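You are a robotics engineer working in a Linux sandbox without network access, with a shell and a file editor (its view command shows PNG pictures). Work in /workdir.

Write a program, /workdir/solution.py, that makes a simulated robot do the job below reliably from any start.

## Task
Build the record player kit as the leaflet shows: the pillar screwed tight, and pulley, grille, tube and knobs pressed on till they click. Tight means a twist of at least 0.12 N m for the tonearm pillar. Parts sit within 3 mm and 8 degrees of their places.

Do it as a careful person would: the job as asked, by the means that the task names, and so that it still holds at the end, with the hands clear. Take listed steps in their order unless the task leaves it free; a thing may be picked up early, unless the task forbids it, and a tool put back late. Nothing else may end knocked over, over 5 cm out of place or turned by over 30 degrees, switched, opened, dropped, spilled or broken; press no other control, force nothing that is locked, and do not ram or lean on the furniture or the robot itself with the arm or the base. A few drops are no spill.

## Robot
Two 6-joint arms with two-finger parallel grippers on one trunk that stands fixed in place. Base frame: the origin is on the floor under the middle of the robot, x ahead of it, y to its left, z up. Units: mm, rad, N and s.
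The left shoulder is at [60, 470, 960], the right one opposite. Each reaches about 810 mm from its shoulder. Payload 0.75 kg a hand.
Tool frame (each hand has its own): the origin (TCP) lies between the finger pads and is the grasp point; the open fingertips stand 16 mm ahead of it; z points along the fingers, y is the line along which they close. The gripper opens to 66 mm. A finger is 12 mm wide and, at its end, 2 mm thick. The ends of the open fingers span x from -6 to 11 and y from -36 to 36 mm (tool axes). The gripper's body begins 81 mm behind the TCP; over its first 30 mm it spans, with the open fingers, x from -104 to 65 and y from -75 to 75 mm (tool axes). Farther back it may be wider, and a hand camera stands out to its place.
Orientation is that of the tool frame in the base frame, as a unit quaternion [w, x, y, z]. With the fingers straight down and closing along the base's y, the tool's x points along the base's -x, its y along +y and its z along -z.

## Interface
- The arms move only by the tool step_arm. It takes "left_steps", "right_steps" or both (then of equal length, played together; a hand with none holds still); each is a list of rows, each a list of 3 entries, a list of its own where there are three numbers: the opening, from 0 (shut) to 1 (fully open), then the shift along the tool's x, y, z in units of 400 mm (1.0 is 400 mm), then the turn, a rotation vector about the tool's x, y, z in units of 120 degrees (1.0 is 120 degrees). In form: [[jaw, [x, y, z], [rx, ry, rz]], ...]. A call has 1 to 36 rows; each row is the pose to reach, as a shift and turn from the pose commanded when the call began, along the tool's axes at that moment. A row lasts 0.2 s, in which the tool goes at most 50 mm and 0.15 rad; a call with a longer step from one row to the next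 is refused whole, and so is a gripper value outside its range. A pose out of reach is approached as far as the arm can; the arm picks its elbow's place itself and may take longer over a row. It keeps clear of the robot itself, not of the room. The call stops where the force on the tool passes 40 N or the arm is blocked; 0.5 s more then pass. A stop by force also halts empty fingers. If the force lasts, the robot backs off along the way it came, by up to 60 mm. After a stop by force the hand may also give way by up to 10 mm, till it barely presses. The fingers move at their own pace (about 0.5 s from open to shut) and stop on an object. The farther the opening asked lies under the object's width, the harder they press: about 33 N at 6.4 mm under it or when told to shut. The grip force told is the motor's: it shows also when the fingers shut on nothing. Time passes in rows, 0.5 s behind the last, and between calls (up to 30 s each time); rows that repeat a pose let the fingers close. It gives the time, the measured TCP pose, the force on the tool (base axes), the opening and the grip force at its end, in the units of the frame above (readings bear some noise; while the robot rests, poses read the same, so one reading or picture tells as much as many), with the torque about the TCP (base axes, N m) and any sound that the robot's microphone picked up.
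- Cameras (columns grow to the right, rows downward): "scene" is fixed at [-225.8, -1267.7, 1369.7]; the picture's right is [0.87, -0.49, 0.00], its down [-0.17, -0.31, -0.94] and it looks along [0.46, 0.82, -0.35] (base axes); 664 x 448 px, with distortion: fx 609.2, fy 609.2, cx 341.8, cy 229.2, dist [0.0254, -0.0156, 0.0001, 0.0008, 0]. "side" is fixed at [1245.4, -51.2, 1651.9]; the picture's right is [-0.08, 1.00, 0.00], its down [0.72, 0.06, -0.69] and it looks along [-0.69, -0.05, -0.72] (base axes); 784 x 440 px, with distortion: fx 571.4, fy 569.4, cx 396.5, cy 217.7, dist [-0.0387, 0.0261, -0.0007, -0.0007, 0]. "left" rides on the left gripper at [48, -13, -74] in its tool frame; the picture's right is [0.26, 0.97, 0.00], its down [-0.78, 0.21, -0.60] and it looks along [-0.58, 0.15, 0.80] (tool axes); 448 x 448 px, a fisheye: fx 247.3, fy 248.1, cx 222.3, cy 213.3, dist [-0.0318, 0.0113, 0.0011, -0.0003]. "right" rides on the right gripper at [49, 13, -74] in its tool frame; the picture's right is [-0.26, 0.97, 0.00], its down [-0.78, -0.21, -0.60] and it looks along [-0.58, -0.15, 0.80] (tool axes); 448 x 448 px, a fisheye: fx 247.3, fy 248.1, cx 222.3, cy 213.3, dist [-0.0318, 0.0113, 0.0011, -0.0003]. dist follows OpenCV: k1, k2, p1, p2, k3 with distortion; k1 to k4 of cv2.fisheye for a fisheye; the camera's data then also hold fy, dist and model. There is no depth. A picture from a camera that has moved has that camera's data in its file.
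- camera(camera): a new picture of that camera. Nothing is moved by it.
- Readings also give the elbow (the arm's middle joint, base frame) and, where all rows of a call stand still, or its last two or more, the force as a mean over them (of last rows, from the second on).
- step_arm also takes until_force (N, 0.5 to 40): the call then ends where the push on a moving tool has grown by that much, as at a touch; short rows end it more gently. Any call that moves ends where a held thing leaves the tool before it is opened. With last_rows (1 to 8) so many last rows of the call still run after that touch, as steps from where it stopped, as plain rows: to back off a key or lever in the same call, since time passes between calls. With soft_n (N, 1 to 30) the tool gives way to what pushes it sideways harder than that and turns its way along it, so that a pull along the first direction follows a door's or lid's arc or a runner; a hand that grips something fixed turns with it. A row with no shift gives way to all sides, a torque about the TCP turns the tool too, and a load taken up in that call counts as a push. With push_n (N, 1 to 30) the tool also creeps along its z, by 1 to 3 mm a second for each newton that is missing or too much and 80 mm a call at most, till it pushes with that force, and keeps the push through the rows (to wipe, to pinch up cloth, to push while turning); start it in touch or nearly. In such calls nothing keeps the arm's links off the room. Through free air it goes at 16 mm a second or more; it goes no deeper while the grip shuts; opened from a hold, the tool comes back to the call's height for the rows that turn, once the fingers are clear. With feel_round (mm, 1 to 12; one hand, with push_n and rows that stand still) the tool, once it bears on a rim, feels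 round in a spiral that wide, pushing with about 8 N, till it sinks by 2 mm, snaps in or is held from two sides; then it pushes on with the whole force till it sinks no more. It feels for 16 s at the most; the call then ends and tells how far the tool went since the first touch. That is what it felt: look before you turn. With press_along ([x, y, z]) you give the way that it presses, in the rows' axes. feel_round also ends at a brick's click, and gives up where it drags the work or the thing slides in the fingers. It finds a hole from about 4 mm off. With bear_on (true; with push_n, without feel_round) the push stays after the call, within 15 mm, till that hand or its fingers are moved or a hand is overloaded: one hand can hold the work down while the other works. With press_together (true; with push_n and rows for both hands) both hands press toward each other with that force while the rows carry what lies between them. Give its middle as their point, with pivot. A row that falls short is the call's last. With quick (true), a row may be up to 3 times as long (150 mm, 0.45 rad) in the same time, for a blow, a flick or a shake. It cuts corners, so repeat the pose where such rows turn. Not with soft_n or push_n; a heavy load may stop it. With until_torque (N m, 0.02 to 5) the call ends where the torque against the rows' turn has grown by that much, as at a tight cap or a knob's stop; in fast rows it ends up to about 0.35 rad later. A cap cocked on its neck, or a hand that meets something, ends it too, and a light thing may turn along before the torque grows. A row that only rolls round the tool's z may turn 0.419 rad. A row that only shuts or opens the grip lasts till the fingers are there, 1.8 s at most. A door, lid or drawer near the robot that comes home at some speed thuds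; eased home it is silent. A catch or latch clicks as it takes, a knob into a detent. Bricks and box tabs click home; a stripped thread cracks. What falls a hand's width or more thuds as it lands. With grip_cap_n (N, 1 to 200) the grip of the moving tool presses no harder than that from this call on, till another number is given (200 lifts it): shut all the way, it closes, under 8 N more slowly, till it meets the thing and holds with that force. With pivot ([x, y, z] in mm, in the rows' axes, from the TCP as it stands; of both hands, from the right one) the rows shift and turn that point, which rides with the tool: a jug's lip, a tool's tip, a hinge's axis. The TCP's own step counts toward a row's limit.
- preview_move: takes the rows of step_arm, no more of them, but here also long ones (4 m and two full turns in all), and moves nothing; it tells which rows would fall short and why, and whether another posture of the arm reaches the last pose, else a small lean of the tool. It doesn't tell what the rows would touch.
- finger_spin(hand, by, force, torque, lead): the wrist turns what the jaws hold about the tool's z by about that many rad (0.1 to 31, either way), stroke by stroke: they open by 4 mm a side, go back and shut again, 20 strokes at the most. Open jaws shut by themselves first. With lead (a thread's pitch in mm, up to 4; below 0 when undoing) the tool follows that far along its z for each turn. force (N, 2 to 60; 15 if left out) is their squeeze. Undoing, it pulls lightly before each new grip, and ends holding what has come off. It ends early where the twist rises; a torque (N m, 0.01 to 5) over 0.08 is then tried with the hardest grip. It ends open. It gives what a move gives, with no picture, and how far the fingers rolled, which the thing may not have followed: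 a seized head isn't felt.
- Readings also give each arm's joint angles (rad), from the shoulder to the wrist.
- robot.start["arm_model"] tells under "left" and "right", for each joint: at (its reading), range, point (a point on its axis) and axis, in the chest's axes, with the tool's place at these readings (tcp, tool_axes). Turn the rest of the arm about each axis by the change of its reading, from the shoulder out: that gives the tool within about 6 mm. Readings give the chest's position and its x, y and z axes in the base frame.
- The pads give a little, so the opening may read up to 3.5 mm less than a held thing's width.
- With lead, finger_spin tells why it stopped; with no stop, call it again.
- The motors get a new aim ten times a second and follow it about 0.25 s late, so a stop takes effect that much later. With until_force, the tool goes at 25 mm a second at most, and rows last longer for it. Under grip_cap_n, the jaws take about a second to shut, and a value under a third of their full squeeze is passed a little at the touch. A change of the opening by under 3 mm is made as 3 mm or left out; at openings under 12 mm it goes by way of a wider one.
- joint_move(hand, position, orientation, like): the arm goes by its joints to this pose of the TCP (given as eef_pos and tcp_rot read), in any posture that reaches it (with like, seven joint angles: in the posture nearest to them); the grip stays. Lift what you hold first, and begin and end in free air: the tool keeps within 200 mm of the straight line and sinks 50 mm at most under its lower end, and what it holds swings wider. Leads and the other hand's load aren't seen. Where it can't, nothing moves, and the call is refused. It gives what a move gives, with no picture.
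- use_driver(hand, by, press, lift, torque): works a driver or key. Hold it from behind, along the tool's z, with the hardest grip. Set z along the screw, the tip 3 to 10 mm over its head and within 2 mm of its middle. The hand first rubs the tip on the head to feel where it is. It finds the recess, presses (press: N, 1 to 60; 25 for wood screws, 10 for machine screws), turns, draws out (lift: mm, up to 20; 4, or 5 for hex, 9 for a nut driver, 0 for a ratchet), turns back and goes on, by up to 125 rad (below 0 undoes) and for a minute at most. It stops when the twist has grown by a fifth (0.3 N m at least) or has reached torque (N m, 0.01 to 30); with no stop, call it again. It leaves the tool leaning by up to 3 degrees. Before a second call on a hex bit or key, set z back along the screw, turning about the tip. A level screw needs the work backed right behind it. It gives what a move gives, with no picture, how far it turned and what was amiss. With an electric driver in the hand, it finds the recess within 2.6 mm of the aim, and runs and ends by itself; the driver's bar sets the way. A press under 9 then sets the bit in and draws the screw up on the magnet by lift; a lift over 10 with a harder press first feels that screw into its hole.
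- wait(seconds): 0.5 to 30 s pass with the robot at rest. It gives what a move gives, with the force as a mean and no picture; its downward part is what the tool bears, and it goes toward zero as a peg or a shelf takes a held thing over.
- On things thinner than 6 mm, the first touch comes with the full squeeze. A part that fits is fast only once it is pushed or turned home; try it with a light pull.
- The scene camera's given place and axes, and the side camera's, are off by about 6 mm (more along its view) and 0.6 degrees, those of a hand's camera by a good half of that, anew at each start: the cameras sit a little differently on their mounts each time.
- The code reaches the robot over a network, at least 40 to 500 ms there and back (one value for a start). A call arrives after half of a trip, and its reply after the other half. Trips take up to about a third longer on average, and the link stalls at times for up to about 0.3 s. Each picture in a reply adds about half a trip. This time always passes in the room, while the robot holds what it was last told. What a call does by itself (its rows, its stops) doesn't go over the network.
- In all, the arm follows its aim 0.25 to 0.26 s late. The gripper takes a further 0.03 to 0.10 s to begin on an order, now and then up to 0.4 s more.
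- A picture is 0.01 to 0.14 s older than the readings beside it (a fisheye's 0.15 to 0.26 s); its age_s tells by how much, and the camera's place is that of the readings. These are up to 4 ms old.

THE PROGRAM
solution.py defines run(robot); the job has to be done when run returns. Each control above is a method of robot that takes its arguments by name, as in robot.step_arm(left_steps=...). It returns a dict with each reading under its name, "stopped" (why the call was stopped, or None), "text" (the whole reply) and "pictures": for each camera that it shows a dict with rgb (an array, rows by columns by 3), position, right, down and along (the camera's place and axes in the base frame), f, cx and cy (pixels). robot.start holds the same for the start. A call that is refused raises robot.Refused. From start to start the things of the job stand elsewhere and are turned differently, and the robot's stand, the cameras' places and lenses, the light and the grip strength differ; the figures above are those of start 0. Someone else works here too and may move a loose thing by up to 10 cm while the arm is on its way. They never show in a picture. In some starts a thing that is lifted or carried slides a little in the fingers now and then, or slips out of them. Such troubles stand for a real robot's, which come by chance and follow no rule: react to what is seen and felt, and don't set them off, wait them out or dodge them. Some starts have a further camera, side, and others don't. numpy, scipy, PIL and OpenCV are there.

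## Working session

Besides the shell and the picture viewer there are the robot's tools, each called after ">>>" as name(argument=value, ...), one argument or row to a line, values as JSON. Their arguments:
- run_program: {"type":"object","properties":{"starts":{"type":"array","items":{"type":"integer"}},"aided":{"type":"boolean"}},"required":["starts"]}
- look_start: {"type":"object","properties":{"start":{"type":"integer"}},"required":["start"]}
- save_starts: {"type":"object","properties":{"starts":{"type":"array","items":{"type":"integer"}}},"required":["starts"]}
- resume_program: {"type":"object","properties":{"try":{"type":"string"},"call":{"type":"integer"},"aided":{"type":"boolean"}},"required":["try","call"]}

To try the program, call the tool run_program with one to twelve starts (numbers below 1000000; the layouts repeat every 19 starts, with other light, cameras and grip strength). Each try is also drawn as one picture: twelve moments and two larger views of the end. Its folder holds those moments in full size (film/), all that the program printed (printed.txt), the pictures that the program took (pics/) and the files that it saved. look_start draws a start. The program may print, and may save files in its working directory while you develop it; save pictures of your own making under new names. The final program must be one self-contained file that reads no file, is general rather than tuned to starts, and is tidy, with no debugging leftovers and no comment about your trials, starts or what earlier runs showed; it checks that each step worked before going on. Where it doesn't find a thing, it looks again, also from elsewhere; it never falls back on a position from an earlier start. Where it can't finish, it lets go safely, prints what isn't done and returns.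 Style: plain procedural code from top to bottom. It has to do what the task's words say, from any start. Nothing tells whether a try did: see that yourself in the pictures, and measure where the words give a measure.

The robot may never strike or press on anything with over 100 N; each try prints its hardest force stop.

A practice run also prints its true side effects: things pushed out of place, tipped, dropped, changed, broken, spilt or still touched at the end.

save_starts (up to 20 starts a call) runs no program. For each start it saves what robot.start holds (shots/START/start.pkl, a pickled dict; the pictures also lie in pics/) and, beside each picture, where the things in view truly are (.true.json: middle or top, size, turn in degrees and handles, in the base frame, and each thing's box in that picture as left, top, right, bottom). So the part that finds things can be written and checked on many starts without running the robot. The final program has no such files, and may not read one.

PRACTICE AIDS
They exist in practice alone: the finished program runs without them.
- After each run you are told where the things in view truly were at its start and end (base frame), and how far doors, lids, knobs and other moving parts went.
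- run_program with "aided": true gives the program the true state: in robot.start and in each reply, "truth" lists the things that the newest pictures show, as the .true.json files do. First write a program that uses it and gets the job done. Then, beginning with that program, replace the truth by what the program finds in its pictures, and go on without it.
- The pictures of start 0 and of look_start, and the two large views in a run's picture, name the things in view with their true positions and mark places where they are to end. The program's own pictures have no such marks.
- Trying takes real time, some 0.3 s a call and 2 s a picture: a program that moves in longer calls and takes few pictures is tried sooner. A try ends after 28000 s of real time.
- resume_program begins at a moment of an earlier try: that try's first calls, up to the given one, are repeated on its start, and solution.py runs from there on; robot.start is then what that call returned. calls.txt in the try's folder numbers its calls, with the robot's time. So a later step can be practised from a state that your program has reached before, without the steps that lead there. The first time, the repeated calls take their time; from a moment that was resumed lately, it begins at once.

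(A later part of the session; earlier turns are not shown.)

```bash
cd /workdir && cat src/70_handling.py
```

```text
# ---------------------------------------------------------------- keeping track of the work

def assembly(cell, without=None):
    """The shape of the plinth with the parts on it."""
    return join(SHAPES["plinth"], *[moved(shape_of(name), place) for name, place in cell["fitted"].items() if name != without])


def forget(cell, name):
    """Drop what is known of a part and of those that sit on it."""
    if name in cell["poses"]:
        cell["last seen"][name] = middle(name, cell["poses"].pop(name))
    cell["fitted"].pop(name, None)
    cell["done"].discard(name)
    for other in [other for other in cell["fitted"] if KIT[other]["parent"] == name]:
        forget(cell, other)


def set_plinth(cell, pose):
    """Note where the plinth stands. Moved far, it is drawn near again, unless it bears the loose tonearm."""
    plinth = on_table(*pose[:2, 3], heading(pose[:3, 0]))
    if length((plinth - cell["poses"]["plinth"])[:3, 3]) > 30 and "tonearm" not in cell["fitted"]:
        cell["done"].discard("plinth")
    cell["poses"].update({name: plinth @ place for name, place in cell["fitted"].items()}, plinth=plinth)


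def held_solids(arm):
    return placed(shape_of(arm["held"])["solids"], arm["tool"] @ arm["held pose"]) if arm["held"] else NO_SOLIDS


def track_plinth(cell, view):
    """The pose in which a view shows the plinth, which may have been moved, or None if it doesn't show it."""
    shape, blockers = assembly(cell), np.concatenate([held_solids(cell[view["hand"]]), SHAPES["robot"]["solids"]])
    best, seen = LIKELY, None
    for guess in plinth_guesses(cell, view):
        pose = refine([view], shape, guess, stiffness([0.004, 0.004, 0.05], [10, 10, 2]), blockers, (14, 8, 5, 3, 2, 1.5))[0]
        score = agreement([view], shape, pose, blockers)
        if score > best:
            best, seen = 1.15 * score, pose
        if score > SURE:
            break
    if seen is not None:
        set_plinth(cell, seen)
    return seen


def locate_plinth(cell, hand):
    """Look for the plinth from one side after another."""
    for _ in range(4):
        side = level(cell["dice"].uniform(0, 2 * np.pi, 1)) + 2 * UP
        for view in look_over(cell, hand, ring_round(cell["poses"]["plinth"][:3, 3], 150), 1, side):
            if track_plinth(cell, view) is not None:
                return
    raise Setback("the plinth doesn't show")


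def approach(cell, hand, tool):
    """Go to a place above a tool pose on the plinth and look. Gives that pose as this hand must take it."""
    arm, hold = cell[hand], inverse(cell["poses"]["plinth"]) @ tool
    arm["jaw"] = JAW_OPEN
    travel(cell, hand, joints_for(arm, offset(tool, STANDOFF * UP)))
    plinth = track_plinth(cell, look(cell, hand))
    if plinth is None or length((plinth @ hold - tool)[:3, 3]) > 15:
        raise Setback("the plinth is not where it was")
    return plinth @ hold


# ---------------------------------------------------------------- sliding the plinth

PLINTH_DRAG = 11.0


def slide_plinth(cell, stands):
    """Draw the plinth through these poses by a web beside one of its empty holes."""
    hand, hold, width, stands = plan_slide(cell, stands)
    arm, poses = cell[hand], cell["poses"]
    tool = approach(cell, hand, poses["plinth"] @ hold)
    grasp(cell, hand, tool, "plinth", width, WEB_SPAN)
    hold = inverse(poses["plinth"]) @ arm["tool"]
    for start, end in zip(stands, stands[1:]):
        push = PLINTH_DRAG * unit(end[:3, 3] - start[:3, 3]) + 2 * UP
        if length(push - arm["push"]) > 2:
            set_push(cell, hand, push)
        if arm["width"] < width - 8 or not glide(cell, hand, end @ hold, 15):
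            break
        set_plinth(cell, arm["tool"] @ inverse(hold))
    set_push(cell, hand, 0 * UP)
    set_jaw(cell, hand, arm["width"] + SPARE + 4)
    back_off(cell, hand, 70)
    locate_plinth(cell, hand)


# ---------------------------------------------------------------- handling parts

CLOSE_UP = (12, 8, 5, 3, 2)    # how far from their expected places the edges of a near part are sought, in pixels
CHAMFER = 0.6                  # how far off the outline of a near part may seem for the light on its chamfers


def set_jaw(cell, hand, opening):
    cell[hand]["jaw"] = opening
    hold_still(cell, hand, 2)


def set_push(cell, hand, push):
    """Let the tool push with this force from where it is."""
    arm = cell[hand]
    arm["push"], arm["way"] = push, np.zeros(6)
    return play(cell, hand, np.linspace(arm["aim"], arm["joints"] + sag(arm, arm["joints"]), 3)[1:])


def grasp(cell, hand, tool, name, width, span, run_up=24):
    """Bring the tool to a pose along its fingers, and shut them on a thing that is from width to span wide."""
    arm = cell[hand]
    arm["jaw"] = span + SPARE
    glide(cell, hand, tool @ shift(0, 0, -run_up), afresh=True)
    steer(cell, hand, tool, PINCH, tool[:3, 2], 5, 4.5)
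    set_jaw(cell, hand, 0)
    if not width - 4.5 < arm["width"] < span + 5.5:
        let_go(cell, hand)
        raise Setback(f"the fingers missed the {name}")


def back_off(cell, hand, distance):
    arm = cell[hand]
    glide(cell, hand, arm["tool"] @ shift(0, 0, -distance), 15)
    if np.isinf(arm["drift"]):
        jump(cell, hand, arm["joints"])


def pick_up(cell, name, plan):
    """Look closely at a part and take it as planned."""
    hand, shape, expected = plan["hand"], shape_of(name), cell["poses"][name]
    arm = cell[hand]
    if np.isinf(plan["cost"]):
        (forget if name in cell["fitted"] else rake)(cell, name)
        raise Setback(f"the {name} couldn't be taken as it lay")
    arm["jaw"] = JAW_OPEN
    travel(cell, hand, joints_for(arm, plan["tool"] @ shift(0, 0, -STANDOFF)))
    view = look(cell, hand)
    others = near(obstacles(cell, (name, *TRAYS)), middle(name, expected), 120)
    seen = refine([view], shape, expected, gliding(name, expected, 0.008, 1.5), others, CLOSE_UP, CHAMFER)[0]
    threaded = name == "counterweight" and name in cell["fitted"] and seat_error(cell, name)[0] < 6
    forget(cell, name)
    if agreement([view], shape, seen, others) < EXPECTED / (1 + min(cell["searches"][name], 2)):
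        raise Setback(f"the {name} is not where it was")
    hull = transform(inverse(plan["hold"]), shape["hull"]) - FINGERTIP
    run_up = min(12 - hull[np.abs(hull[:, 0]) < 20, 2].min(initial=-12), STANDOFF - 5)
    grasp(cell, hand, seen @ inverse(expected) @ plan["tool"], name, plan["width"], plan["span"], run_up)
    arm["held"], arm["held pose"], arm["grip"] = name, inverse(plan["hold"]), plan["width"]
    cell["searches"][name] = cell["pressed"][name] = 0
    if threaded:
        glide(cell, hand, offset(arm["tool"], 32 * seat_of(cell, name)[:3, 2]), 6)
    glide(cell, hand, offset(arm["tool"], (35 + radius_of(name) / 2) * UP), 12, afresh=True)
    if name == "platter":    # it swings square to the fingers
        sight_held(cell, look(cell, hand), np.inf)


def rake(cell, name):
    """Draw a part toward a free place, with the shut fingers hooked over it as far as they reach."""
    pose, nail = cell["poses"][name], np.array([8.5, 0, FINGERTIP[2]])
    centre, hull = middle(name, pose), transform(pose, shape_of(name)["hull"])
    hand = nearest_hand(cell, centre)
    arm, way = cell[hand], (free_place(cell, (hand,), name) - centre) * [1, 1, 0]
    bearing, height = heading(centre - arm["shoulder"][:3, 3]), hull[:, 2].max() - centre[2]
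    forget(cell, name)
    behind, leans = np.reshape(np.meshgrid(np.arange(0, ((centre - hull) @ unit(way)).max() + 7, 1.5), np.arange(0, 1.1, 0.02)), (2, -1))
    tools = tool_pose(centre + (height - 3) * UP - np.outer(behind, unit(way)), bearing, leans) @ shift(*-nail)
    good = within_limits(joints_for(arm, tools) + [0, 0, 0, 0, 0.12, 0]) & (clearance(obstacles(cell), tools, hand_points(0), 3) > 0)
    if not good.any() or length(way) < 60:
        return
    best = np.where(good, behind - 10 * leans, -np.inf).argmax()
    arm["jaw"] = cell["searches"][name] = 0
    travel(cell, hand, joints_for(arm, offset(tools[best], STANDOFF * UP)))
    glide(cell, hand, offset(tools[best], 15 * UP), afresh=True)
    steer(cell, hand, offset(tools[best], -height * UP), nail, -UP, 3, 3)
    glide(cell, hand, tool_pose(transform(arm["tool"], nail) + 50 * unit(way), bearing, 0.8 * leans[best]) @ shift(*-nail), 5)
    glide(cell, hand, offset(arm["tool"], STANDOFF * UP), afresh=True)


def let_go(cell, hand):
    arm = cell[hand]
    arm["held"], arm["jaw"] = None, arm["width"] + SPARE + 1
    hold_still(cell, hand, 2)
    back_off(cell, hand, STANDOFF)


def sight_held(cell, view, leeway=0.2):
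    """Correct where the held part lies in the hand, in which it may have slipped. Its distance hardly shows,
    and the tilt of a short part shows only from its side. The plan for the part holds as long as it hasn't
    turned by more than some leeway."""
    arm = cell[view["hand"]]
    shape, pose = shape_of(arm["held"]), arm["held pose"]
    pinch, sight = shift(*-PINCH) @ pose, unit(PINCH - arm["mount"][:3, 3])
    lever = np.kron(np.eye(2), pinch[:3, :3])
    lever[3:, :3] = np.cross(pinch[:3, 3], pinch[:3, :3].T).T
    broadside = length(np.cross(sight, pose[:3, 2]))
    swing = 0.01 + 0.1 * broadside ** 4 + 0.03 * (radius_of(arm["held"]) > 28)
    trust = lever.T @ stiffness([0.004, swing, 0.004], [1.5, 0.4, 1.5]) @ lever
    slips = [HERE, *turn("y", [-0.5, -0.22, 0.22, 0.5]), *shift([-5, 5, 0, 0], 0, [0, 0, -5, 5])]
    fits = [refine([view], shape, view["tool"] @ shift(*PINCH) @ slip @ pinch, trust, NO_SOLIDS, CLOSE_UP, CHAMFER)[0] for slip in slips]
    scores = [agreement([view], shape, fit) + 0.12 * (slip is HERE) + 0.15 * (slip[2, 2] == 1) for fit, slip in zip(fits, slips)]
    seen = inverse(view["tool"]) @ fits[np.argmax(scores)]
    slid = transform(seen @ inverse(pose), PINCH) - PINCH
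    deeper, credible = slid @ sight, 1 + 2 * length(np.cross(slid, sight))
    arm["held pose"] = offset(seen, (np.clip(deeper, -credible, credible) - deeper) * sight)
    if length(to_twist(inverse(pose) @ arm["held pose"])[:3]) > leeway:
        raise Setback(f"the {arm['held']} has turned in the fingers")


def put_down(cell, hand, pose):
    """Lay the held part on the table."""
    arm = cell[hand]
    name = arm["held"]
    travel(cell, hand, joints_for(arm, offset(pose @ inverse(arm["held pose"]), 40 * UP)))
    sight_held(cell, look(cell, hand))
    tool = pose @ inverse(arm["held pose"])
    glide(cell, hand, offset(tool, 20 * UP), 14, afresh=True)
    steer(cell, hand, offset(tool, -4 * UP), PINCH, -UP, 3.5, 2.5)
    let_go(cell, hand)
    cell["poses"][name] = pose
    if not at_rest(name, pose):
        forget(cell, name)


def put_aside(cell, hand, place):
    """Lay the held part at a place on the table, at rest if its hold allows that. It has to be looked for then."""
    arm = cell[hand]
    name, arm["grip"] = arm["held"], arm["width"]
    resting = (staging_poses(name, place)[:, None] @ spins_of(name)).reshape(-1, 4, 4)
    as_held = set_down(name, turn("z", spaced(-np.pi, np.pi, 0.3)) @ arm["tool"] @ arm["held pose"], place, TABLE)
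    poses = np.vstack([as_held, resting])
    costs = awkwardness(cell, hand, offset(poses @ inverse(arm["held pose"]), 3 * UP), np.array([arm["grip"]]), ())
    costs[:len(as_held)] += 3
    put_down(cell, hand, poses[costs.argmin()])
    forget(cell, name)


def peek(cell, hand, tool, spot):
    """Look at a spot on the plinth past the fingers and the held part, from as near to a tool pose as may be,
    and from elsewhere if the plinth doesn't show. Gives the view and the plinth's pose in it."""
    arm, tried = cell[hand], []
    trial = dict(arm["open view"], joints=arm["joints"], width=arm["width"])
    place_view(arm, trial)
    held = held_solids(arm)
    ways = (np.arange(0, 250, 12)[:, None, None] * level(np.arange(16) * np.pi / 8)).reshape(-1, 3)
    tools = np.vstack([offset(tool @ turn("z", spin), ways) for spin in (0, 0.7, -0.7)])
    for station in [*tools[within_limits(joints_for(arm, tools)) & (clearance(obstacles(cell), tools, carried_points(arm), 12) > 10)], tool]:
        points = transform(trial["tool"] @ inverse(station), ring_round(spot, 14))
        in_view = sample(trial["free"], project(trial, points)).all() and not hidden(held, trial["pose"][:3, 3], points).any()
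        if (in_view or station is tool) and len(tried) < 3 and all(length((station - other)[:3, 3]) > 70 for other in tried):
            tried.append(station)
            travel(cell, hand, joints_for(arm, station))
            view = look(cell, hand)
            plinth = track_plinth(cell, view)
            if plinth is not None:
                return view, plinth
    raise Setback("the plinth doesn't show")


# ---------------------------------------------------------------- fitting parts

SWINGING = {"tonearm", "counterweight", "cartridge"}
SNUG = 0.17     # N m as read: a little more than the wrist's own friction
TIGHT = 0.26    # that friction and the twist that is asked for


def lead_in(cell, hand, goal, axis):
    """Edge the held part toward its goal, and feel round for the way in where it bears on a rim. Tells whether it went in."""
    arm, kit = cell[hand], KIT[cell[hand]["held"]]
    depth, point, tool = kit["depth"], arm["held pose"][:3, 3], goal @ inverse(arm["held pose"])
    short = depth - 5.5 + steer(cell, hand, offset(tool, (5.5 - depth) * axis), point, axis, 1.8, 2.5)
    sunk = 0.0
    if short > depth - 4.8:
        if short > depth + 7 or axis[2] > -0.5:    # the hand has met something, or the loose tonearm would follow
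            return False
        hold_still(cell, hand, 2, push_n=4, feel_round=4, press_along=(axis @ arm["read"][:3, :3]).tolist())
        jump(cell, hand, arm["joints"])
        miss = goal[:3, 3] - transform(arm["tool"], point)
        sunk = short - miss @ axis
        if short - sunk > depth - (4 if sunk < 2 else 1.5) or length(np.cross(miss, axis)) > 8:
            return False
    beyond = 0 if kit["parent"] == "tonearm" else 3
    short = steer(cell, hand, offset(arm["tool"], (short - sunk + beyond) * axis), point, axis, 3.5, 5) - beyond
    return axis[2] < -0.5 or short < 6


def pressing_costs(cell, hand, name, opening, beside=0.0):
    """Tool poses that set the fingertips on top of a part, at its middle or beside it, and their costs.
    Close to its trunk the robot doesn't press hard."""
    body = placed(shape_of(name)["solids"], cell["poses"][name])[-1 if name == "tube" else 0]
    spot = body["frame"][:3, 3] + body["frame"][:3, 2] * np.sign(body["frame"][2, 2]) * body["half"][2] + beside
    bearings, leans, spins = np.reshape(np.meshgrid(spaced(0, 2 * np.pi, 0.3), np.arange(0, 0.9, 0.12), np.arange(4) * np.pi / 2), (3, -1))
    tools = tool_pose(spot, bearings, leans, spins) @ shift(*-FINGERTIP)
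    return tools, (awkwardness(cell, hand, tools, np.array([opening]), (name,)) + joints_for(cell[hand], tools)[:, 1] + 3 * leans ** 2
                   + opening * np.abs(tools[:, 2, 1]) / 2 + 3 * np.abs(tools[:, :2, 0] @ body["frame"][:2, 2])
                   - clearance(SHAPES["robot"]["solids"], offset(tools, -25 * UP), hand_points(opening), 30) / 12
                   + (crossing_cost(cell, hand) if name == "cartridge" else 0))


def touch(cell, hand, tool, opening):
    """Lower the fingertips onto a part on the plinth."""
    tool = approach(cell, hand, tool)
    set_jaw(cell, hand, opening)
    glide(cell, hand, offset(tool, 15 * UP), afresh=True)
    steer(cell, hand, offset(tool, -10 * UP), FINGERTIP, -UP, 3.5, 4)


def hold_down(cell, hand, tool):
    """Let the other hand bear on the tonearm's hub, so that this one can press at a tool pose without tipping the tonearm."""
    helper = OTHER[hand]
    tools, costs = pressing_costs(cell, helper, "tonearm", 0)
    busy = np.concatenate([placed(SHAPES["hand"]["solids"], offset(tool, rise * UP)) for rise in (0, 50)])
    touch(cell, helper, tools[(costs + (50 - clearance(busy, tools, hand_points(JAW_OPEN), 50)) ** 2 / 300).argmin()], 0)
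    set_push(cell, helper, -20 * UP)
    cell["poses"]["hand"], cell[helper]["parked"] = cell[helper]["tool"], True


def ease_off(cell):
    """Lift each hand that presses on something."""
    cell["poses"].pop("hand", None)
    for hand in sorted(HANDS, key=lambda hand: cell[hand]["parked"]):
        arm = cell[hand]
        if arm["push"].any():
            set_push(cell, hand, 0 * UP)
            if np.isinf(arm["drift"]):
                jump(cell, hand, arm["joints"])
            set_jaw(cell, hand, 1.5 * arm["width"])
            glide(cell, hand, offset(arm["tool"], STANDOFF * UP), 15)
            arm["parked"] = False


def press(cell, name):
    """Press with the fingertips on a part that stands in its seat, harder and harder till it clicks or the force
    is at its limit. A bush that stays cocked is pressed at one side after another."""
    tries = cell["pressed"][name]
    beside = 8 * level(2.1 * tries) * (name == "bush" and 2 < tries < 6)
    opening = 0 if KIT[name]["click"] or beside.any() else min(1.1 * shape_of(name)["solids"]["half"][0, 0], 24)
    hands = [hand for hand in HANDS if not cell[hand]["push"].any()]
    tools, costs = map(np.array, zip(*[pressing_costs(cell, hand, name, opening, beside) for hand in hands]))
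    side, best = np.unravel_index(costs.argmin(), costs.shape)
    hand, arm, tool = hands[side], cell[hands[side]], tools[side, best]
    if name == "cartridge" and len(hands) == 2:
        hold_down(cell, hand, tool)
    cell["at work"], lowest = name, transform(tool, FINGERTIP)[2] - seat_error(cell, name)[1] - 6
    if name == "tube":    # its top is round, so it is pushed by its sides
        tool, lowest = approach(cell, hand, offset(tool, -24 * UP)), lowest - 32
        grasp(cell, hand, tool, name, 20, 20, 34)
    else:
        touch(cell, hand, tool, opening)
    force, start = 8, transform(arm["tool"], FINGERTIP)
    for _ in range(14 if KIT[name]["click"] or name == "bush" else 7):
        force += 4 * (arm["load"] < 31)
        going, tip = set_push(cell, hand, -force * UP), transform(arm["tool"], FINGERTIP)
        if not going or cell["fast"][name] or tip[2] < lowest or length((tip - start)[:2]) > 9:
            break
    cell["failed"].append(tool)
    ease_off(cell)


def nudge(cell, name, way):
    """Take a part where it sits on the tonearm, and shift it a little way."""
    plan = plan_pick(cell, name)
    hand = plan["hand"]
    if np.isinf(plan["cost"]) or plan["span"] > plan["width"]:
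        raise Setback(f"the {name} is out of reach")
    tool = approach(cell, hand, plan["tool"])
    grasp(cell, hand, tool, name, plan["width"], plan["span"])
    steer(cell, hand, offset(cell[hand]["tool"], way + dot((tool - cell[hand]["tool"])[:3, 3], unit(way)) * unit(way)), PINCH, unit(way), 2, 5)
    let_go(cell, hand)


def roll(cell, hand, angle):
    """Turn the tool about its fingers. Gives the twist that it then meets."""
    arm = cell[hand]
    play(cell, hand, np.linspace(arm["aim"], arm["aim"] + angle * np.eye(6)[5], int(abs(angle) / 0.4) + 2)[1:])
    return arm["twist"]


def screw_tight(cell, name):
    """Take a part that stands in its threaded hole from straight above, and turn it stroke by stroke till it
    has resisted twice. A stroke slows down where the twist rises, and ends before slipping fingers can wander."""
    grip, width = KIT[name]["grips"][0]
    tool = tool_pose((seat_of(cell, name) @ grip)[:3, 3] + 3 * UP)
    hand = nearest_hand(cell, tool[:3, 3])
    arm, resisted = cell[hand], 0
    tool = approach(cell, hand, tool @ turn("z", -2.6 - joints_for(arm, tool)[5]))
    for _ in range(7):
        grasp(cell, hand, tool, name, width, width, 34)
        start, twists = transform(arm["tool"], PINCH * UP), [0]
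        while resisted < 2 and arm["joints"][5] < 2.1 and len(twists) < 20 and length(transform(arm["tool"], PINCH * UP) - start) < 4:
            twists.append(roll(cell, hand, 0.06 if max(twists[-3:]) > SNUG else 0.4))
            resisted += twists[-1] > TIGHT
        if resisted >= 2:
            break
        set_jaw(cell, hand, width + 2 * SPARE)
        roll(cell, hand, -2.8 - arm["joints"][5])
    cell["fast"][name] = resisted >= 2
    let_go(cell, hand)


def set_fitted(cell, name, place):
    """Note a part's pose on the plinth. What sits on the tonearm swings with it."""
    for other in cell["fitted"]:
        if KIT[other]["parent"] == name == "tonearm":
            cell["fitted"][other] = place @ inverse(cell["fitted"][name]) @ cell["fitted"][other]
    cell["fitted"][name] = place
    set_plinth(cell, cell["poses"]["plinth"])


def sight_seat(cell, view, plinth):
    """Where a view shows the held part's seat, given where it shows the plinth. The tonearm swings, so it is fitted anew."""
    arm = cell[view["hand"]]
    kit = KIT[arm["held"]]
    parent = plinth @ cell["fitted"].get(kit["parent"], HERE)
    if kit["parent"] == "tonearm":
        parent = refine([view], SHAPES["tonearm"], parent, stiffness([0.002, 0.01, 0.04], [1, 1, 0.2]), held_solids(arm), CLOSE_UP)[0]
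        set_fitted(cell, "tonearm", inverse(plinth) @ parent)
    return parent @ kit["seat"]


def put_in(cell, hand, pose):
    """Lead the held part into its seat, trying round it if need be, and let go."""
    arm = cell[hand]
    name = cell["at work"] = arm["held"]
    cell["fast"][name] = False
    kit, seat = KIT[name], seat_of(cell, name)
    spin = inverse(seat) @ pose
    far, close = shift(0, 0, kit["depth"] + np.array([28, 11])) @ spin
    view, plinth = peek(cell, hand, seat @ far @ inverse(arm["held pose"]), seat[:3, 3])
    if length((seat_of(cell, name) - seat)[:3, 3]) > 15:
        raise Setback("the plinth is not where it was")
    sight_held(cell, view)
    if name in KNOBS and not cell["failed"] and bore_shown([view], view["tool"] @ flipped(name, arm["held pose"]), NO_SOLIDS) > 0.05:
        raise Setback(f"the {name} is upside down")
    seat = sight_seat(cell, view, plinth)
    travel(cell, hand, joints_for(arm, seat @ far @ inverse(arm["held pose"])))
    for attempt in range({"tonearm": 2, "counterweight": 1, "cartridge": 2}.get(name, 4)):
        glide(cell, hand, seat @ close @ inverse(arm["held pose"]), 14, afresh=True)
        view = look(cell, hand)
        sight_held(cell, view)
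        plinth = refine([view], assembly(cell), plinth, stiffness(0.002, 0.6), held_solids(arm))[0]
        seat = sight_seat(cell, view, plinth)
        if lead_in(cell, hand, seat @ shift(*1.2 * np.sqrt(attempt) * level(2.4 * attempt)) @ spin, -seat[:3, 2]):
            let_go(cell, hand)
            set_plinth(cell, plinth)
            set_fitted(cell, name, inverse(plinth) @ seat @ turn("z", heading(spin[:3, 0])))
            return
        glide(cell, hand, seat @ far @ inverse(arm["held pose"]), 14, afresh=True)
    raise Setback(f"the {name} doesn't go in")


def inspect(cell, name):
    """Look at a part on the plinth from several sides and note its pose, or forget it if the part isn't there."""
    shape, poses, views = shape_of(name), cell["poses"], []
    centre = middle(name, poses[name])
    for view in look_over(cell, active_hand(cell, centre), ring_round(centre, radius_of(name)), 3, ring_round(UP, 1)):
        plinth = track_plinth(cell, view)
        if plinth is not None:
            views.append(dict(view, pose=inverse(plinth) @ view["pose"]))
    if not views:
        raise Setback("the plinth is not where it was")
    others, outward = assembly(cell, name)["solids"], (inverse(poses["plinth"]) @ seat_of(cell, name))[:3, 2]
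    place = offset(cell["fitted"][name], -seat_error(cell, name)[1] * outward)
    guesses = [offset(place, proud * outward) for proud in np.arange(0, KIT[name]["depth"] + 3, 4)]
    if name == "tonearm":    # it may be tipped on its rest, or swung away
        guesses += list(place @ shift(0, -90, 0) @ turn("x", [0.05, 0.1, 0.15]) @ shift(0, 90, 0))
        guesses.append(max(place @ turn("z", spaced(0, 2 * np.pi, 0.02)), key=lambda swung: agreement(views, shape, swung, others)))
    fits = [refine(views, shape, guess, stiffness(0.04, 2), others, slack=0.3)[0] for guess in guesses]
    scores = [agreement(views, shape, fit, others) for fit in fits]
    set_fitted(cell, name, fits[np.argmax(scores)])
    cell["unchecked"].discard(name)
    if max(scores) < (FAINT if name == "pillar" else EXPECTED):    # the pillar mirrors the plinth
        forget(cell, name)


def swing_error(cell):
    """The way by which the tonearm, with its play in the rest, has swung the cartridge off its place."""
    return (middle("cartridge", cell["fitted"]["cartridge"])[0] - REST_SLOT[0, 3]) * cell["poses"]["plinth"][:3, 0]


def seat_error(cell, name):
    """How far a part lies beside its seat and stands out of it, and how much it leans."""
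    pose = inverse(seat_of(cell, name)) @ cell["poses"][name]
    miss = middle(name, pose) - middle(name, HERE)
    return length(miss[:2]), miss[2], np.arccos(min(abs(pose[2, 2]) if KIT[name]["reversible"] else pose[2, 2], 1))
```

```bash
cd /workdir && cat src/90_run.py src/50_moving.py
```

```text
# ---------------------------------------------------------------- the job

STEPS = ("survey", "plinth", *KIT)
EXPOSED = {"idler", "hub", "platter", "adapter", "rest", "tube", *SWINGING}    # parts that a knock may unseat
STUCK_AFTER = {"bush": 6, "pillar": 5}    # after so many tries these parts are left as they are, since they don't come out again
PATIENCE = 40                             # how many actions a step may take
MOST_SEARCHES = 10                        # how often in a row a part is looked for


def new_cell(robot):
    """All that the program knows."""
    cell = {
        "robot": robot, "dice": np.random.default_rng(0),
        "views": [], "sightings": [],    # of the survey
        "poses": {"robot": HERE},        # of the things whose places are known
        "last seen": {},                 # places of the other parts
        "fitted": {},                    # poses of the parts on the plinth, in its frame
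        "unchecked": set(),              # those of them that need a look
        "at work": None,                 # the part that was last put in or pressed
        "fast": Counter(),               # whether a part has clicked or is tight
        "amiss": {},                     # whether a part was left short of its place
        "failed": [],                    # tool poses that haven't served in the present step
        "done": set(), "searches": Counter(), "pressed": Counter(),
        **{hand: new_arm(robot, hand) for hand in HANDS}}
    note_readings(cell, robot.start)
    return cell


def seek(cell, name):
    """Look for a part round the place where it was last seen, farther afield each time. Whatever else has moved there is found anew."""
    poses, last = cell["poses"], cell["last seen"].get(name)
    cell["searches"][name] += 1
    if cell["searches"][name] == 1 and last is not None and KIT[name]["parent"] in cell["done"]:
        if name in cell["amiss"] or length((last - middle(name, seat_of(cell, name)))[:2]) < 30 + radius_of(name) / 2:
            set_fitted(cell, name, inverse(poses["plinth"]) @ seat_of(cell, name))
            inspect(cell, name)
            if name in poses:
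                return
    views, radius = [], 130 * cell["searches"][name] ** 2
    for hand in HANDS:
        places = np.array([place for place in reachable_field(cell, hand) if nearest_hand(cell, place) == hand
                           and (last is None or length((place - last)[:2]) < radius)])
        if len(places) > 5:
            views += look_over(cell, hand, places, 2 + len(places) // 35)
    for view in best_views(views, poses["plinth"][:3, 3], 130, 1):
        track_plinth(cell, view)
    for tray in TRAYS:
        showing = best_views(views, poses[tray][:3, 3], 120, 4)
        if showing:
            moved_tray = find_furniture(cell, tray, showing, poses[tray][:3, 3])
            if agreement(showing, SHAPES[tray], moved_tray) > 1.3 * agreement(showing, SHAPES[tray], poses[tray]):
                poses[tray] = moved_tray
    for other in KIT.keys() & poses.keys() - cell["fitted"].keys():
        showing = best_views(views, middle(other, poses[other]), radius_of(other), 3)
        if len(showing) == 3 and not still_there(cell, other, showing):
            forget(cell, other)
    for other in SEARCH_ORDER:
        if other not in poses:
            spot(cell, other, views, LIKELY if cell["searches"][other] < 2 else EXPECTED)


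def make_way(cell, name, stands, receivers):
    """Lay a part where the plinth won't pass. A hand that isn't among its receivers lays it where both hands reach it."""
    holds, widths, poor = holds_of(name)
    ahead = dict(cell, poses={**cell["poses"], "plinth 1": stands[len(stands) // 2], "plinth 2": stands[-1]})
    places, onward = {}, {}
    for hand in HANDS:
        places[hand] = free_place(ahead, (hand,), name) if hand in receivers else free_place(cell, HANDS, name)
        laying = [grasp_costs(cell, hand, name, pose, holds, widths)[1] for pose in staging_poses(name, places[hand])]
        onward[hand] = poor + np.min(laying, (0, 2), initial=3) + 10 * (hand not in receivers)
    plan = best_grasp(cell, name, holds, widths, onward)
    pick_up(cell, name, plan)
    put_aside(cell, plan["hand"], places[plan["hand"]])


def draw_plinth_near(cell):
    """Take the next action that brings the plinth into easy reach. It then covers all of the table that both
    hands reach, so the cartridge must first get to the side of a hand that can fit it."""
    poses, fitters = cell["poses"], [hand for hand in HANDS if np.isfinite(crossing_cost(cell, hand))]
    stands, in_the_way = plan_way(cell)
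    lost = [name for name in KIT if name not in poses and cell["searches"][name] < 2]
    if lost:
        seek(cell, lost[0])
    elif "cartridge" in poses and nearest_hand(cell, poses["cartridge"][:3, 3]) not in fitters:
        make_way(cell, "cartridge", stands, fitters)
    elif length((stands[-1] - stands[0])[:3, 3]) < 40 or cell["pressed"]["plinth"] > 4:
        cell["done"].add("plinth")
    elif in_the_way:
        make_way(cell, in_the_way[0], stands, fitters if in_the_way[0] == "cartridge" else HANDS)
    else:
        cell["pressed"]["plinth"] += 1
        slide_plinth(cell, stands)


def carry(cell, name):
    """Take a part to its seat, or to the next stop on the way there."""
    plan = plan_pick(cell, name)
    hand = plan["hand"]
    pick_up(cell, name, plan)
    pose, final = plan_put(cell, hand, plan["stops"])
    if not final:
        put_down(cell, hand, pose)
    elif name == "cartridge":
        hold_down(cell, hand, pose @ inverse(cell[hand]["held pose"]))
        put_in(cell, hand, pose)
        press(cell, name)
    else:
        put_in(cell, hand, pose)


def drive_home(cell, name):
    """Get a part that stands in its seat the rest of the way in."""
    if name == "pillar":
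        screw_tight(cell, name)
    elif name == "counterweight":
        nudge(cell, name, -(seat_error(cell, name)[1] + 1) * seat_of(cell, name)[:3, 2])
    else:
        press(cell, name)


def install(cell, name):
    """Take the next action toward a part's sitting home in its seat."""
    kit, pressed = KIT[name], cell["pressed"][name]
    aside, proud, lean = seat_error(cell, name) if name in cell["fitted"] else (np.inf,) * 3
    entered = aside < 6 and proud < kit["depth"] - 1.5 and lean < 0.3
    if kit["click"] or name == "pillar":
        home = cell["fast"][name] and entered and proud < 2.8
    else:
        home = np.hypot(aside, proud) < 2.8 and lean < 0.12 and proud < (1.3 if name == "bush" and pressed < 4 else 2.8 if pressed else 2)
    if name not in cell["poses"]:
        seek(cell, name)
    elif home and name == "cartridge" and length(swing_error(cell)) > 2.3 and pressed < 4:
        cell["pressed"][name] += 1
        cell["unchecked"] |= SWINGING
        nudge(cell, name, -swing_error(cell))
    elif home or entered and pressed >= STUCK_AFTER.get(name, np.inf):
        cell["done"].add(name)
        if name not in cell["amiss"]:
            cell["failed"].clear()
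        cell["amiss"][name] = not home
        if kit["round"]:
            set_fitted(cell, name, inverse(cell["poses"]["plinth"]) @ seat_of(cell, name) @ shift(0, 0, 0 if home else proud))
        if name == STEPS[-1]:
            cell["unchecked"] |= EXPOSED
    elif name == "pulley" and pressed > 2 * (proud > -0.5) and proud < 1.5 and lean < 0.3:    # it clicks only one way up
        set_fitted(cell, name, flipped(name, cell["fitted"][name]))
    else:
        cell["unchecked"] |= SWINGING if name in SWINGING else {name}
        if entered and pressed < STUCK_AFTER.get(name, 3):
            cell["pressed"][name] += 1
            drive_home(cell, name)
        else:
            carry(cell, name)


def empty_hands(cell):
    """Take both hands off the work, and lay aside what they still hold."""
    ease_off(cell)
    for hand in HANDS:
        arm = cell[hand]
        if arm["held"] and arm["width"] > 2.5:
            put_aside(cell, hand, free_place(cell, (hand,), arm["held"]))
        elif arm["held"]:
            let_go(cell, hand)


def build(cell):
    """Work through the steps, one action at a time. After a setback the work so far is checked and, if need be, done again."""
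    actions, shaken = Counter(), False
    while max(actions.values(), default=0) < PATIENCE and max(cell["searches"].values(), default=0) <= MOST_SEARCHES:
        covered = {"idler", "hub"} if "platter" in cell["fitted"] else set()
        unchecked = [name for name in KIT if name in cell["fitted"] and name in cell["unchecked"] - covered]
        step = next((step for step in STEPS if step not in cell["done"]), None)
        if not step and not unchecked:
            return
        try:
            empty_hands(cell)
            if shaken and step != "survey":
                locate_plinth(cell, active_hand(cell, cell["poses"]["plinth"][:3, 3]))
                shaken = False
            elif unchecked:
                cell["done"].discard(unchecked[0])
                inspect(cell, unchecked[0])
            else:
                actions[step] += 1
                if step == "survey":
                    survey(cell)
                    cell["done"].add(step)
                elif step == "plinth":
                    draw_plinth_near(cell)
                else:
                    install(cell, step)
        except (Setback, cell["robot"].Refused) as trouble:
            print("Setback:", trouble)
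            actions[step] += 1
            shaken = True
            cell["failed"] += [cell[hand]["tool"] for hand in HANDS if not cell[hand]["parked"]]
            if any(cell[hand]["held"] and floor_at(cell, cell[hand]["tool"][:3, 3]) > TABLE + TRAY_HEIGHT for hand in HANDS):
                cell["unchecked"] |= EXPOSED


def run(robot):
    cell = new_cell(robot)
    try:
        for hand in HANDS:
            jump(cell, hand, park_joints(cell[hand]))
        build(cell)
        empty_hands(cell)
    except (Setback, robot.Refused) as trouble:
        print("Stopped:", trouble)
    for hand in HANDS:
        with contextlib.suppress(Setback, robot.Refused):
            park(cell, hand)
    left = [name for name in KIT if name not in cell["done"] or cell["amiss"][name]]
    print("Not done: " + ", ".join(left) if left else "The record player is built.")


# ---------------------------------------------------------------- moving and looking

OVERHEAD = TABLE + 105    # no loose thing stands as high as this


def clearance(solids, tools, points, enough):
    """How near the points of each tool pose come to the solids, up to a distance that is enough."""
    cloud = transform(tools, points).reshape(-1, 3)
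    least = np.full(len(cloud), float(enough))
    extents = dot(np.abs(solids["frame"][:, :3, :3]), solids["half"][:, None]) + enough
    lows, highs = solids["frame"][:, :3, 3] - extents, solids["frame"][:, :3, 3] + extents
    x, y, z = cloud.T.copy()
    for index in np.flatnonzero(np.all((lows < cloud.max(0, initial=-1e9)) & (highs > cloud.min(0, initial=1e9)), 1)):
        low, high = lows[index], highs[index]
        close = np.flatnonzero((z < high[2]) & (x > low[0]) & (x < high[0]) & (y > low[1]) & (y < high[1]))
        least[close] = np.minimum(least[close], gaps(solids[index:index + 1], cloud[close])[0])
    return least.reshape(len(tools), len(points)).min(1)


def carried_points(arm):
    """Points of the hand and of the part in it."""
    held = [transform(arm["held pose"], shape_of(arm["held"])["hull"][::skip] * [share, share, 1])
            for skip, share in ((1, 1), (3, 0.7), (4, 0.4), (9, 0.15)) if arm["held"]]
    return np.vstack([hand_points(max(arm["jaw"], arm["width"])), *held])


def swing(cell, hand, joints):
    """Go through free air to these joints, in an arch that is high enough."""
    arm = cell[hand]
    share = np.linspace(0, 1, 41)[:, None]
    rise = np.clip(np.sin(np.pi * share) * 1.4, 0, 1)
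    onward = (1 - np.cos(np.pi * np.clip(1.3 * share - 0.15, 0, 1))) / 2
    points, solids = carried_points(arm), obstacles(cell)
    for lift in (0, 0.05, 0.1, 0.16, 0.24, 0.35):
        path = arm["joints"] + onward * (joints - arm["joints"]) + rise * lift * np.array([0, -1, 0, 0, 0.6, 0])
        tools = tool_at(arm, path)
        room = np.minimum(clearance(solids, tools, points, 30), transform(tools, points)[..., 2].min(1) - TABLE - 30)
        if np.all(room >= np.minimum(np.where(share[:, 0] < 0.5, room[0], room[-1]) - 2 + 25 * rise[:, 0] ** 2, 25)):
            break
    play(cell, hand, aims_along(arm, paced(path, 30 if arm["held"] else 45), afresh=True))
    if arm["drift"] > 6:
        jump(cell, hand, joints)
    if length((tool_at(arm, joints) - arm["tool"])[:3, 3]) > 60:
        raise Setback(f"the {hand} arm was held up on its way")


def park(cell, hand):
    if not cell[hand]["parked"]:
        swing(cell, hand, park_joints(cell[hand]))
    cell[hand]["parked"] = True


def travel(cell, hand, joints):
    """Go to these joints, with the other arm out of the way."""
    park(cell, OTHER[hand])
    cell[hand]["parked"] = False
    swing(cell, hand, joints)


def hold_still(cell, hand, rows, **options):
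    play(cell, hand, [cell[hand]["aim"]] * rows, **options)


def look(cell, hand):
    """A new view from a hand's camera, taken once the arm is at rest."""
    arm = cell[hand]
    for _ in range(4):
        before = arm["read"]
        hold_still(cell, hand, 1)
        if length(arm["read"][:3, 3] - before[:3, 3]) < 1:
            break
    return make_view(arm, cell["robot"].camera(camera=hand)["pictures"][hand])


def viewpoints(cell, hand, places, distances):
    """Joints from which the camera may look at some places, the lines of sight, and which of these are free."""
    arm, count = cell[hand], 2500
    draw = cell["dice"].uniform
    tools = tool_pose(np.zeros(3), draw(-np.pi, np.pi, count), draw(0, 0.85, count), draw(-np.pi, np.pi, count))
    target = arm["mount"][:3, 3] + draw(*distances, (count, 1)) * [-0.25, 0, 0.97]
    tools[:, :3, 3] = cell["dice"].choice(places, count) - dot(tools[:, :3, :3], target[:, None])
    joints, points = joints_for(arm, tools), hand_points(JAW_OPEN)
    good = within_limits(joints) & (joints[:, 2] > 0.5) & (transform(tools, points)[..., 2].min(1) > OVERHEAD)
    good[good] = clearance(obstacles(cell), tools[good], points, 30) > 25
    cameras = tools[good] @ arm["mount"]
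    pixels = lens(arm["open view"], transform(inverse(cameras), places))
    return joints[good], cameras[:, None, :3, 3] - places, sample(cv2.erode(arm["open view"]["free"], np.ones((41, 41)), borderValue=0), pixels)


def visit(cell, hand, stations):
    """Look from each of these sets of joints, the nearest first, with the fingers open."""
    arm, stations = cell[hand], list(stations)
    arm["jaw"] = JAW_OPEN
    while stations:
        travel(cell, hand, stations.pop(np.argmin([length((joints - arm["joints"]) * [2, 2, 1, 1, 1, 1]) for joints in stations])))
        yield look(cell, hand)


def look_over(cell, hand, places, count, sides=ring_round(2 * UP, 1)):
    """Views that together show these places closely and from these sides."""
    joints, sights, free = viewpoints(cell, hand, places, (150, 300))
    solids, centre = obstacles(cell), places.mean(0, keepdims=True)
    screened = hidden(solids[gaps(solids, centre)[:, 0] > 2], centre + sights.mean(1), centre.repeat(len(joints), 0))
    worth = np.maximum(unit(sights) @ unit(sides).T, 0) ** 8 * (free * (200 / length(sights)) ** 2 / (1 + screened[:, None]))[..., None]
    chosen = []
    for _ in range(min(count, len(joints))):
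        way = length(joints[:, None] - np.vstack([cell[hand]["joints"], joints[chosen]])).min(1)
        gain = (np.sqrt(worth + worth[chosen].sum(0)) - np.sqrt(worth[chosen].sum(0))).sum((1, 2))
        chosen.append((gain / (10 + way)).argmax())
    return list(visit(cell, hand, joints[chosen]))


def calibrate(cell, hand):
    """Find the plinth, look at it in very different postures, and solve for the arm's errors."""
    arm = cell[hand]
    side = np.sign(arm["shoulder"][1, 3])
    for x, y, spin in ((480, 110, 0.0), (430, 50, 0.6), (510, 200, -0.6), (380, 160, 0.0)):
        arm["open view"] = next(visit(cell, hand, [joints_for(arm, tool_pose([x, y * side, 1040], -0.7 * side, 0.35, spin))]))
        if learn_from(cell, arm["open view"]):
            break
    else:
        raise Setback("the plinth doesn't show")
    joints = viewpoints(cell, hand, transform(cell["poses"]["plinth"], 40 * level(np.arange(6.0))), (200, 320))[0]
    joints, chosen = joints[np.abs(joints[:, 5]) < 2], [arm["joints"]]
    for _ in range(6):
        chosen.append(joints[length((joints[:, None] - np.array(chosen)) * [2, 1, 1, 1, 2, 0.6]).min(1).argmax()])
    for view in visit(cell, hand, chosen[1:]):
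        learn_from(cell, view)
    steady = np.median([view["rgb"] for view in cell["views"] if view["hand"] == hand], 0)
    fingers = dict(view, rgb=steady, pose=HERE, free=np.ones_like(view["free"]))
    arm["fingertips"] = refine([fingers], fingertip_shape(), inverse(arm["mount"]), stiffness(0.004, 3), reaches=(10, 6, 3, 2, 1.5))[0]
    solve_calibration(cell)


def nearest_hand(cell, place):
    return min(HANDS, key=lambda hand: length(place - cell[hand]["shoulder"][:3, 3]))


def active_hand(cell, place):
    """The hand that is at work, or else the one nearer to a place."""
    return next((hand for hand in HANDS if not cell[hand]["parked"]), nearest_hand(cell, place))


def reachable_field(cell, hand):
    """Places all over the part of the table that a hand can work on."""
    places = FIELD[::8, ::8].reshape(-1, 3)
    return places[length(places - cell[hand]["shoulder"][:3, 3]) < 790]


def survey(cell):
    """Calibrate both arms, look over the table, and find everything on it."""
    poses = cell["poses"]
    for hand, side in zip(HANDS, (1, -1)):
        calibrate(cell, hand)
        places, tray = reachable_field(cell, hand), hand + " tray"
        places = places[(places[:, 0] > 320) & (gaps(obstacles(cell, ("left tray",)), places).min(0) > 0)]
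        for view in look_over(cell, hand, places, 5):
            learn_from(cell, view)
        poses[tray] = find_furniture(cell, tray, cell["views"], (550, poses["plinth"][1, 3] + 310 * side, TABLE + TRAY_HEIGHT))
        poses["leaflet"] = find_furniture(cell, "leaflet", cell["views"], (730, poses["plinth"][1, 3], TABLE))
        for view in look_over(cell, hand, places[gaps(placed(SHAPES[tray]["solids"], poses[tray]), places)[0] < 70], 9):
            learn_from(cell, view)
    for name in ("left tray", "right tray", "leaflet"):
        poses[name] = find_furniture(cell, name, cell["views"], poses[name][:3, 3])
    for least, name in itertools.product((1.5 * LIKELY, LIKELY), SEARCH_ORDER):
        if name not in poses:
            spot(cell, name, cell["views"], least)
    cell["views"].clear()


def examine(cell, name, pose):
    """Look closely at what seems to be a part, and at the hub and the pillar broadside. Gives its score and pose."""
    place = middle(name, pose)
    sides = ring_round(0 * UP, 1) @ pose[:3, :3].T if name in PINS else ring_round(1.2 * UP, 1)
    views = look_over(cell, nearest_hand(cell, place), ring_round(place, radius_of(name)), 4, sides)
    if not views:
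        return 0.0, pose
    poses = [pose, find_at(cell, name, views, place)[1]]
    return polish(cell, name, views, best_of(cell, name, views, [pose for pose in poses if pose is not None])[1])


def spot(cell, name, views, least):
    """Note where some views show a part, if they do so with some least score."""
    best, found = least, None
    for score, pose in candidates(cell, name, views)[:3]:
        if best < CLEAR and (found is None or score > best / 2):
            score, pose = examine(cell, name, pose) if score < CLEAR or name in PINS else (score, pose)
            best, found = (score, pose) if score > best else (best, found)
    if found is not None:
        if name in KNOBS:
            found = right_way_round(name, views, found, obstacles(cell))
        hull = transform(found, shape_of(name)["hull"])
        found = offset(found, np.clip((floor_at(cell, hull) - hull[:, 2]).max(), 0, 1.5) * UP)
        cell["poses"][name] = flipped(name, found) if name in EVEN_ENDED and found[2, 2] < 0 else found
```

```bash
cd /workdir && ls runs/059_start20905/pics | grep png | sed -n '1,6p;200,206p'; cat runs/059_start20905/pics/$(ls runs/059_start20905/pics | grep json | sed -n 200p); echo; cat dev/sheet.py; echo ------; cat dev/sheet2.py; awk '$2>1400 && $2<1800 && $4!="step_arm"' runs/059_start20905/calls.txt | tr '\n' ';' | cut -c1-3500
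```

```text
000_left.png
000_right.png
000_scene.png
000_side.png
006_left.png
010_left.png
1613_left.png
1617_left.png
1620_left.png
1623_left.png
162_right.png
1639_left.png
1642_left.png
{"position": [627.9, 387.0, 932.4], "right": [-0.7691, -0.6385, 0.0259], "down": [-0.3591, 0.4655, 0.809], "along": [-0.5286, 0.6129, -0.5873], "f": 247.3, "cx": 222.3, "cy": 213.3, "fy": 248.1, "dist": [-0.0318, 0.0113, 0.0011, -0.0003], "model": "fisheye", "age_s": 0.189}
# sheet.py run_start from to [size] : contact sheet of the program's pictures
import sys,glob,cv2,numpy as np,os
r,s=sys.argv[1].split('_');a,b=int(sys.argv[2]),int(sys.argv[3]);z=int(sys.argv[4]) if sys.argv[4:] else 224
F=sorted((int(os.path.basename(f).split('_')[0]),f) for f in glob.glob(f'/workdir/runs/{r}_start{s}/pics/*.png'))
I=[]
for n,f in F:
    if a<=n<=b:
        im=cv2.resize(cv2.imread(f)[40:360,64:384],(z,z),interpolation=cv2.INTER_AREA);cv2.putText(im,str(n)+f.split('_')[-1][0],(2,14),0,.5,(0,255,255),1);I.append(im)
w=1344//z
I+=[I[0]*0]*(-len(I)%w)
cv2.imwrite('/workdir/v/a.png',np.vstack([np.hstack(I[i:i+w]) for i in range(0,len(I),w)]))
------
# sheet2.py size run_start:n,n,n ... : one row of the program's pictures per argument
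import sys,glob,cv2,numpy as np
z=int(sys.argv[1]);R=[]
for a in sys.argv[2:]:
    rs,ns=a.split(':');r,s=rs.split('_');I=[]
    for n in ns.split(','):
        f=glob.glob(f'/workdir/runs/{r}_start{s}/pics/{int(n):03d}_*.png')[0]
        im=cv2.resize(cv2.imread(f)[20:380,44:404],(z,z),interpolation=cv2.INTER_AREA);cv2.putText(im,n+f.split('_')[-1][0],(2,14),0,.5,(0,255,255),1);I.append(im)
    R.append(I)
w=max(map(len,R))
cv2.imwrite('/workdir/v/a.png',np.vstack([np.hstack(I+[I[0]*0]*(w-len(I))) for I in R]))
943 1412.8 s joint_move;945 1414.0 s camera;949 1418.9 s camera;968 1439.8 s joint_move;970 1441.0 s camera;973 1444.4 s camera;976 1451.0 s camera;980 1462.6 s camera;982 1471.1 s joint_move;984 1472.2 s camera;987 1477.6 s camera;990 1480.2 s camera;993 1483.4 s camera;995 1491.4 s joint_move;997 1492.5 s camera;1000 1495.2 s camera;1003 1498.5 s camera;1006 1503.5 s camera;1008 1508.6 s joint_move;1010 1509.7 s camera;1013 1514.1 s camera;1016 1516.7 s camera;1019 1519.3 s camera;1021 1529.1 s joint_move;1023 1530.2 s camera;1039 1552.6 s joint_move;1041 1553.8 s camera;1044 1564.7 s joint_move;1046 1565.9 s camera;1049 1569.8 s camera;1052 1572.9 s camera;1055 1576.7 s camera;1057 1582.9 s joint_move;1060 1585.0 s camera;1064 1591.5 s camera;1067 1594.8 s camera;1069 1599.8 s joint_move;1071 1600.9 s camera;1074 1604.1 s camera;1077 1607.2 s camera;1080 1610.4 s camera;1082 1614.0 s joint_move;1084 1615.1 s camera;1087 1618.3 s camera;1090 1621.5 s camera;1093 1625.2 s camera;1095 1629.9 s joint_move;1097 1631.0 s camera;1101 1646.1 s camera;1104 1650.6 s camera;1106 1658.6 s joint_move;1108 1659.7 s camera;1111 1662.3 s camera;1115 1672.3 s camera;1119 1676.4 s camera;1121 1682.6 s joint_move;1124 1684.7 s camera;1127 1687.3 s camera;1130 1692.6 s camera;1132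 1695.0 s joint_move;1134 1696.1 s camera;1137 1699.1 s camera;1140 1706.2 s camera;1144 1715.0 s camera;1158 1737.2 s joint_move;1160 1738.3 s camera;1164 1746.7 s camera;1166 1749.7 s joint_move;1168 1750.8 s camera;1171 1754.1 s camera;1174 1757.5 s camera;1177 1760.9 s camera;1179 1764.2 s joint_move;1181 1765.4 s camera;1184 1769.2 s camera;1187 1772.4 s camera;1190 1776.0 s camera;1192 1782.0 s joint_move;1194 1783.1 s camera;1197 1786.1 s camera;1200 1789.7 s camera;1204 1795.3 s camera;1207 1799.3 s camera;
```

```bash
cd /workdir && python dev/sheet.py 059_20905 976 1112 224
```

```text
(no output)
```

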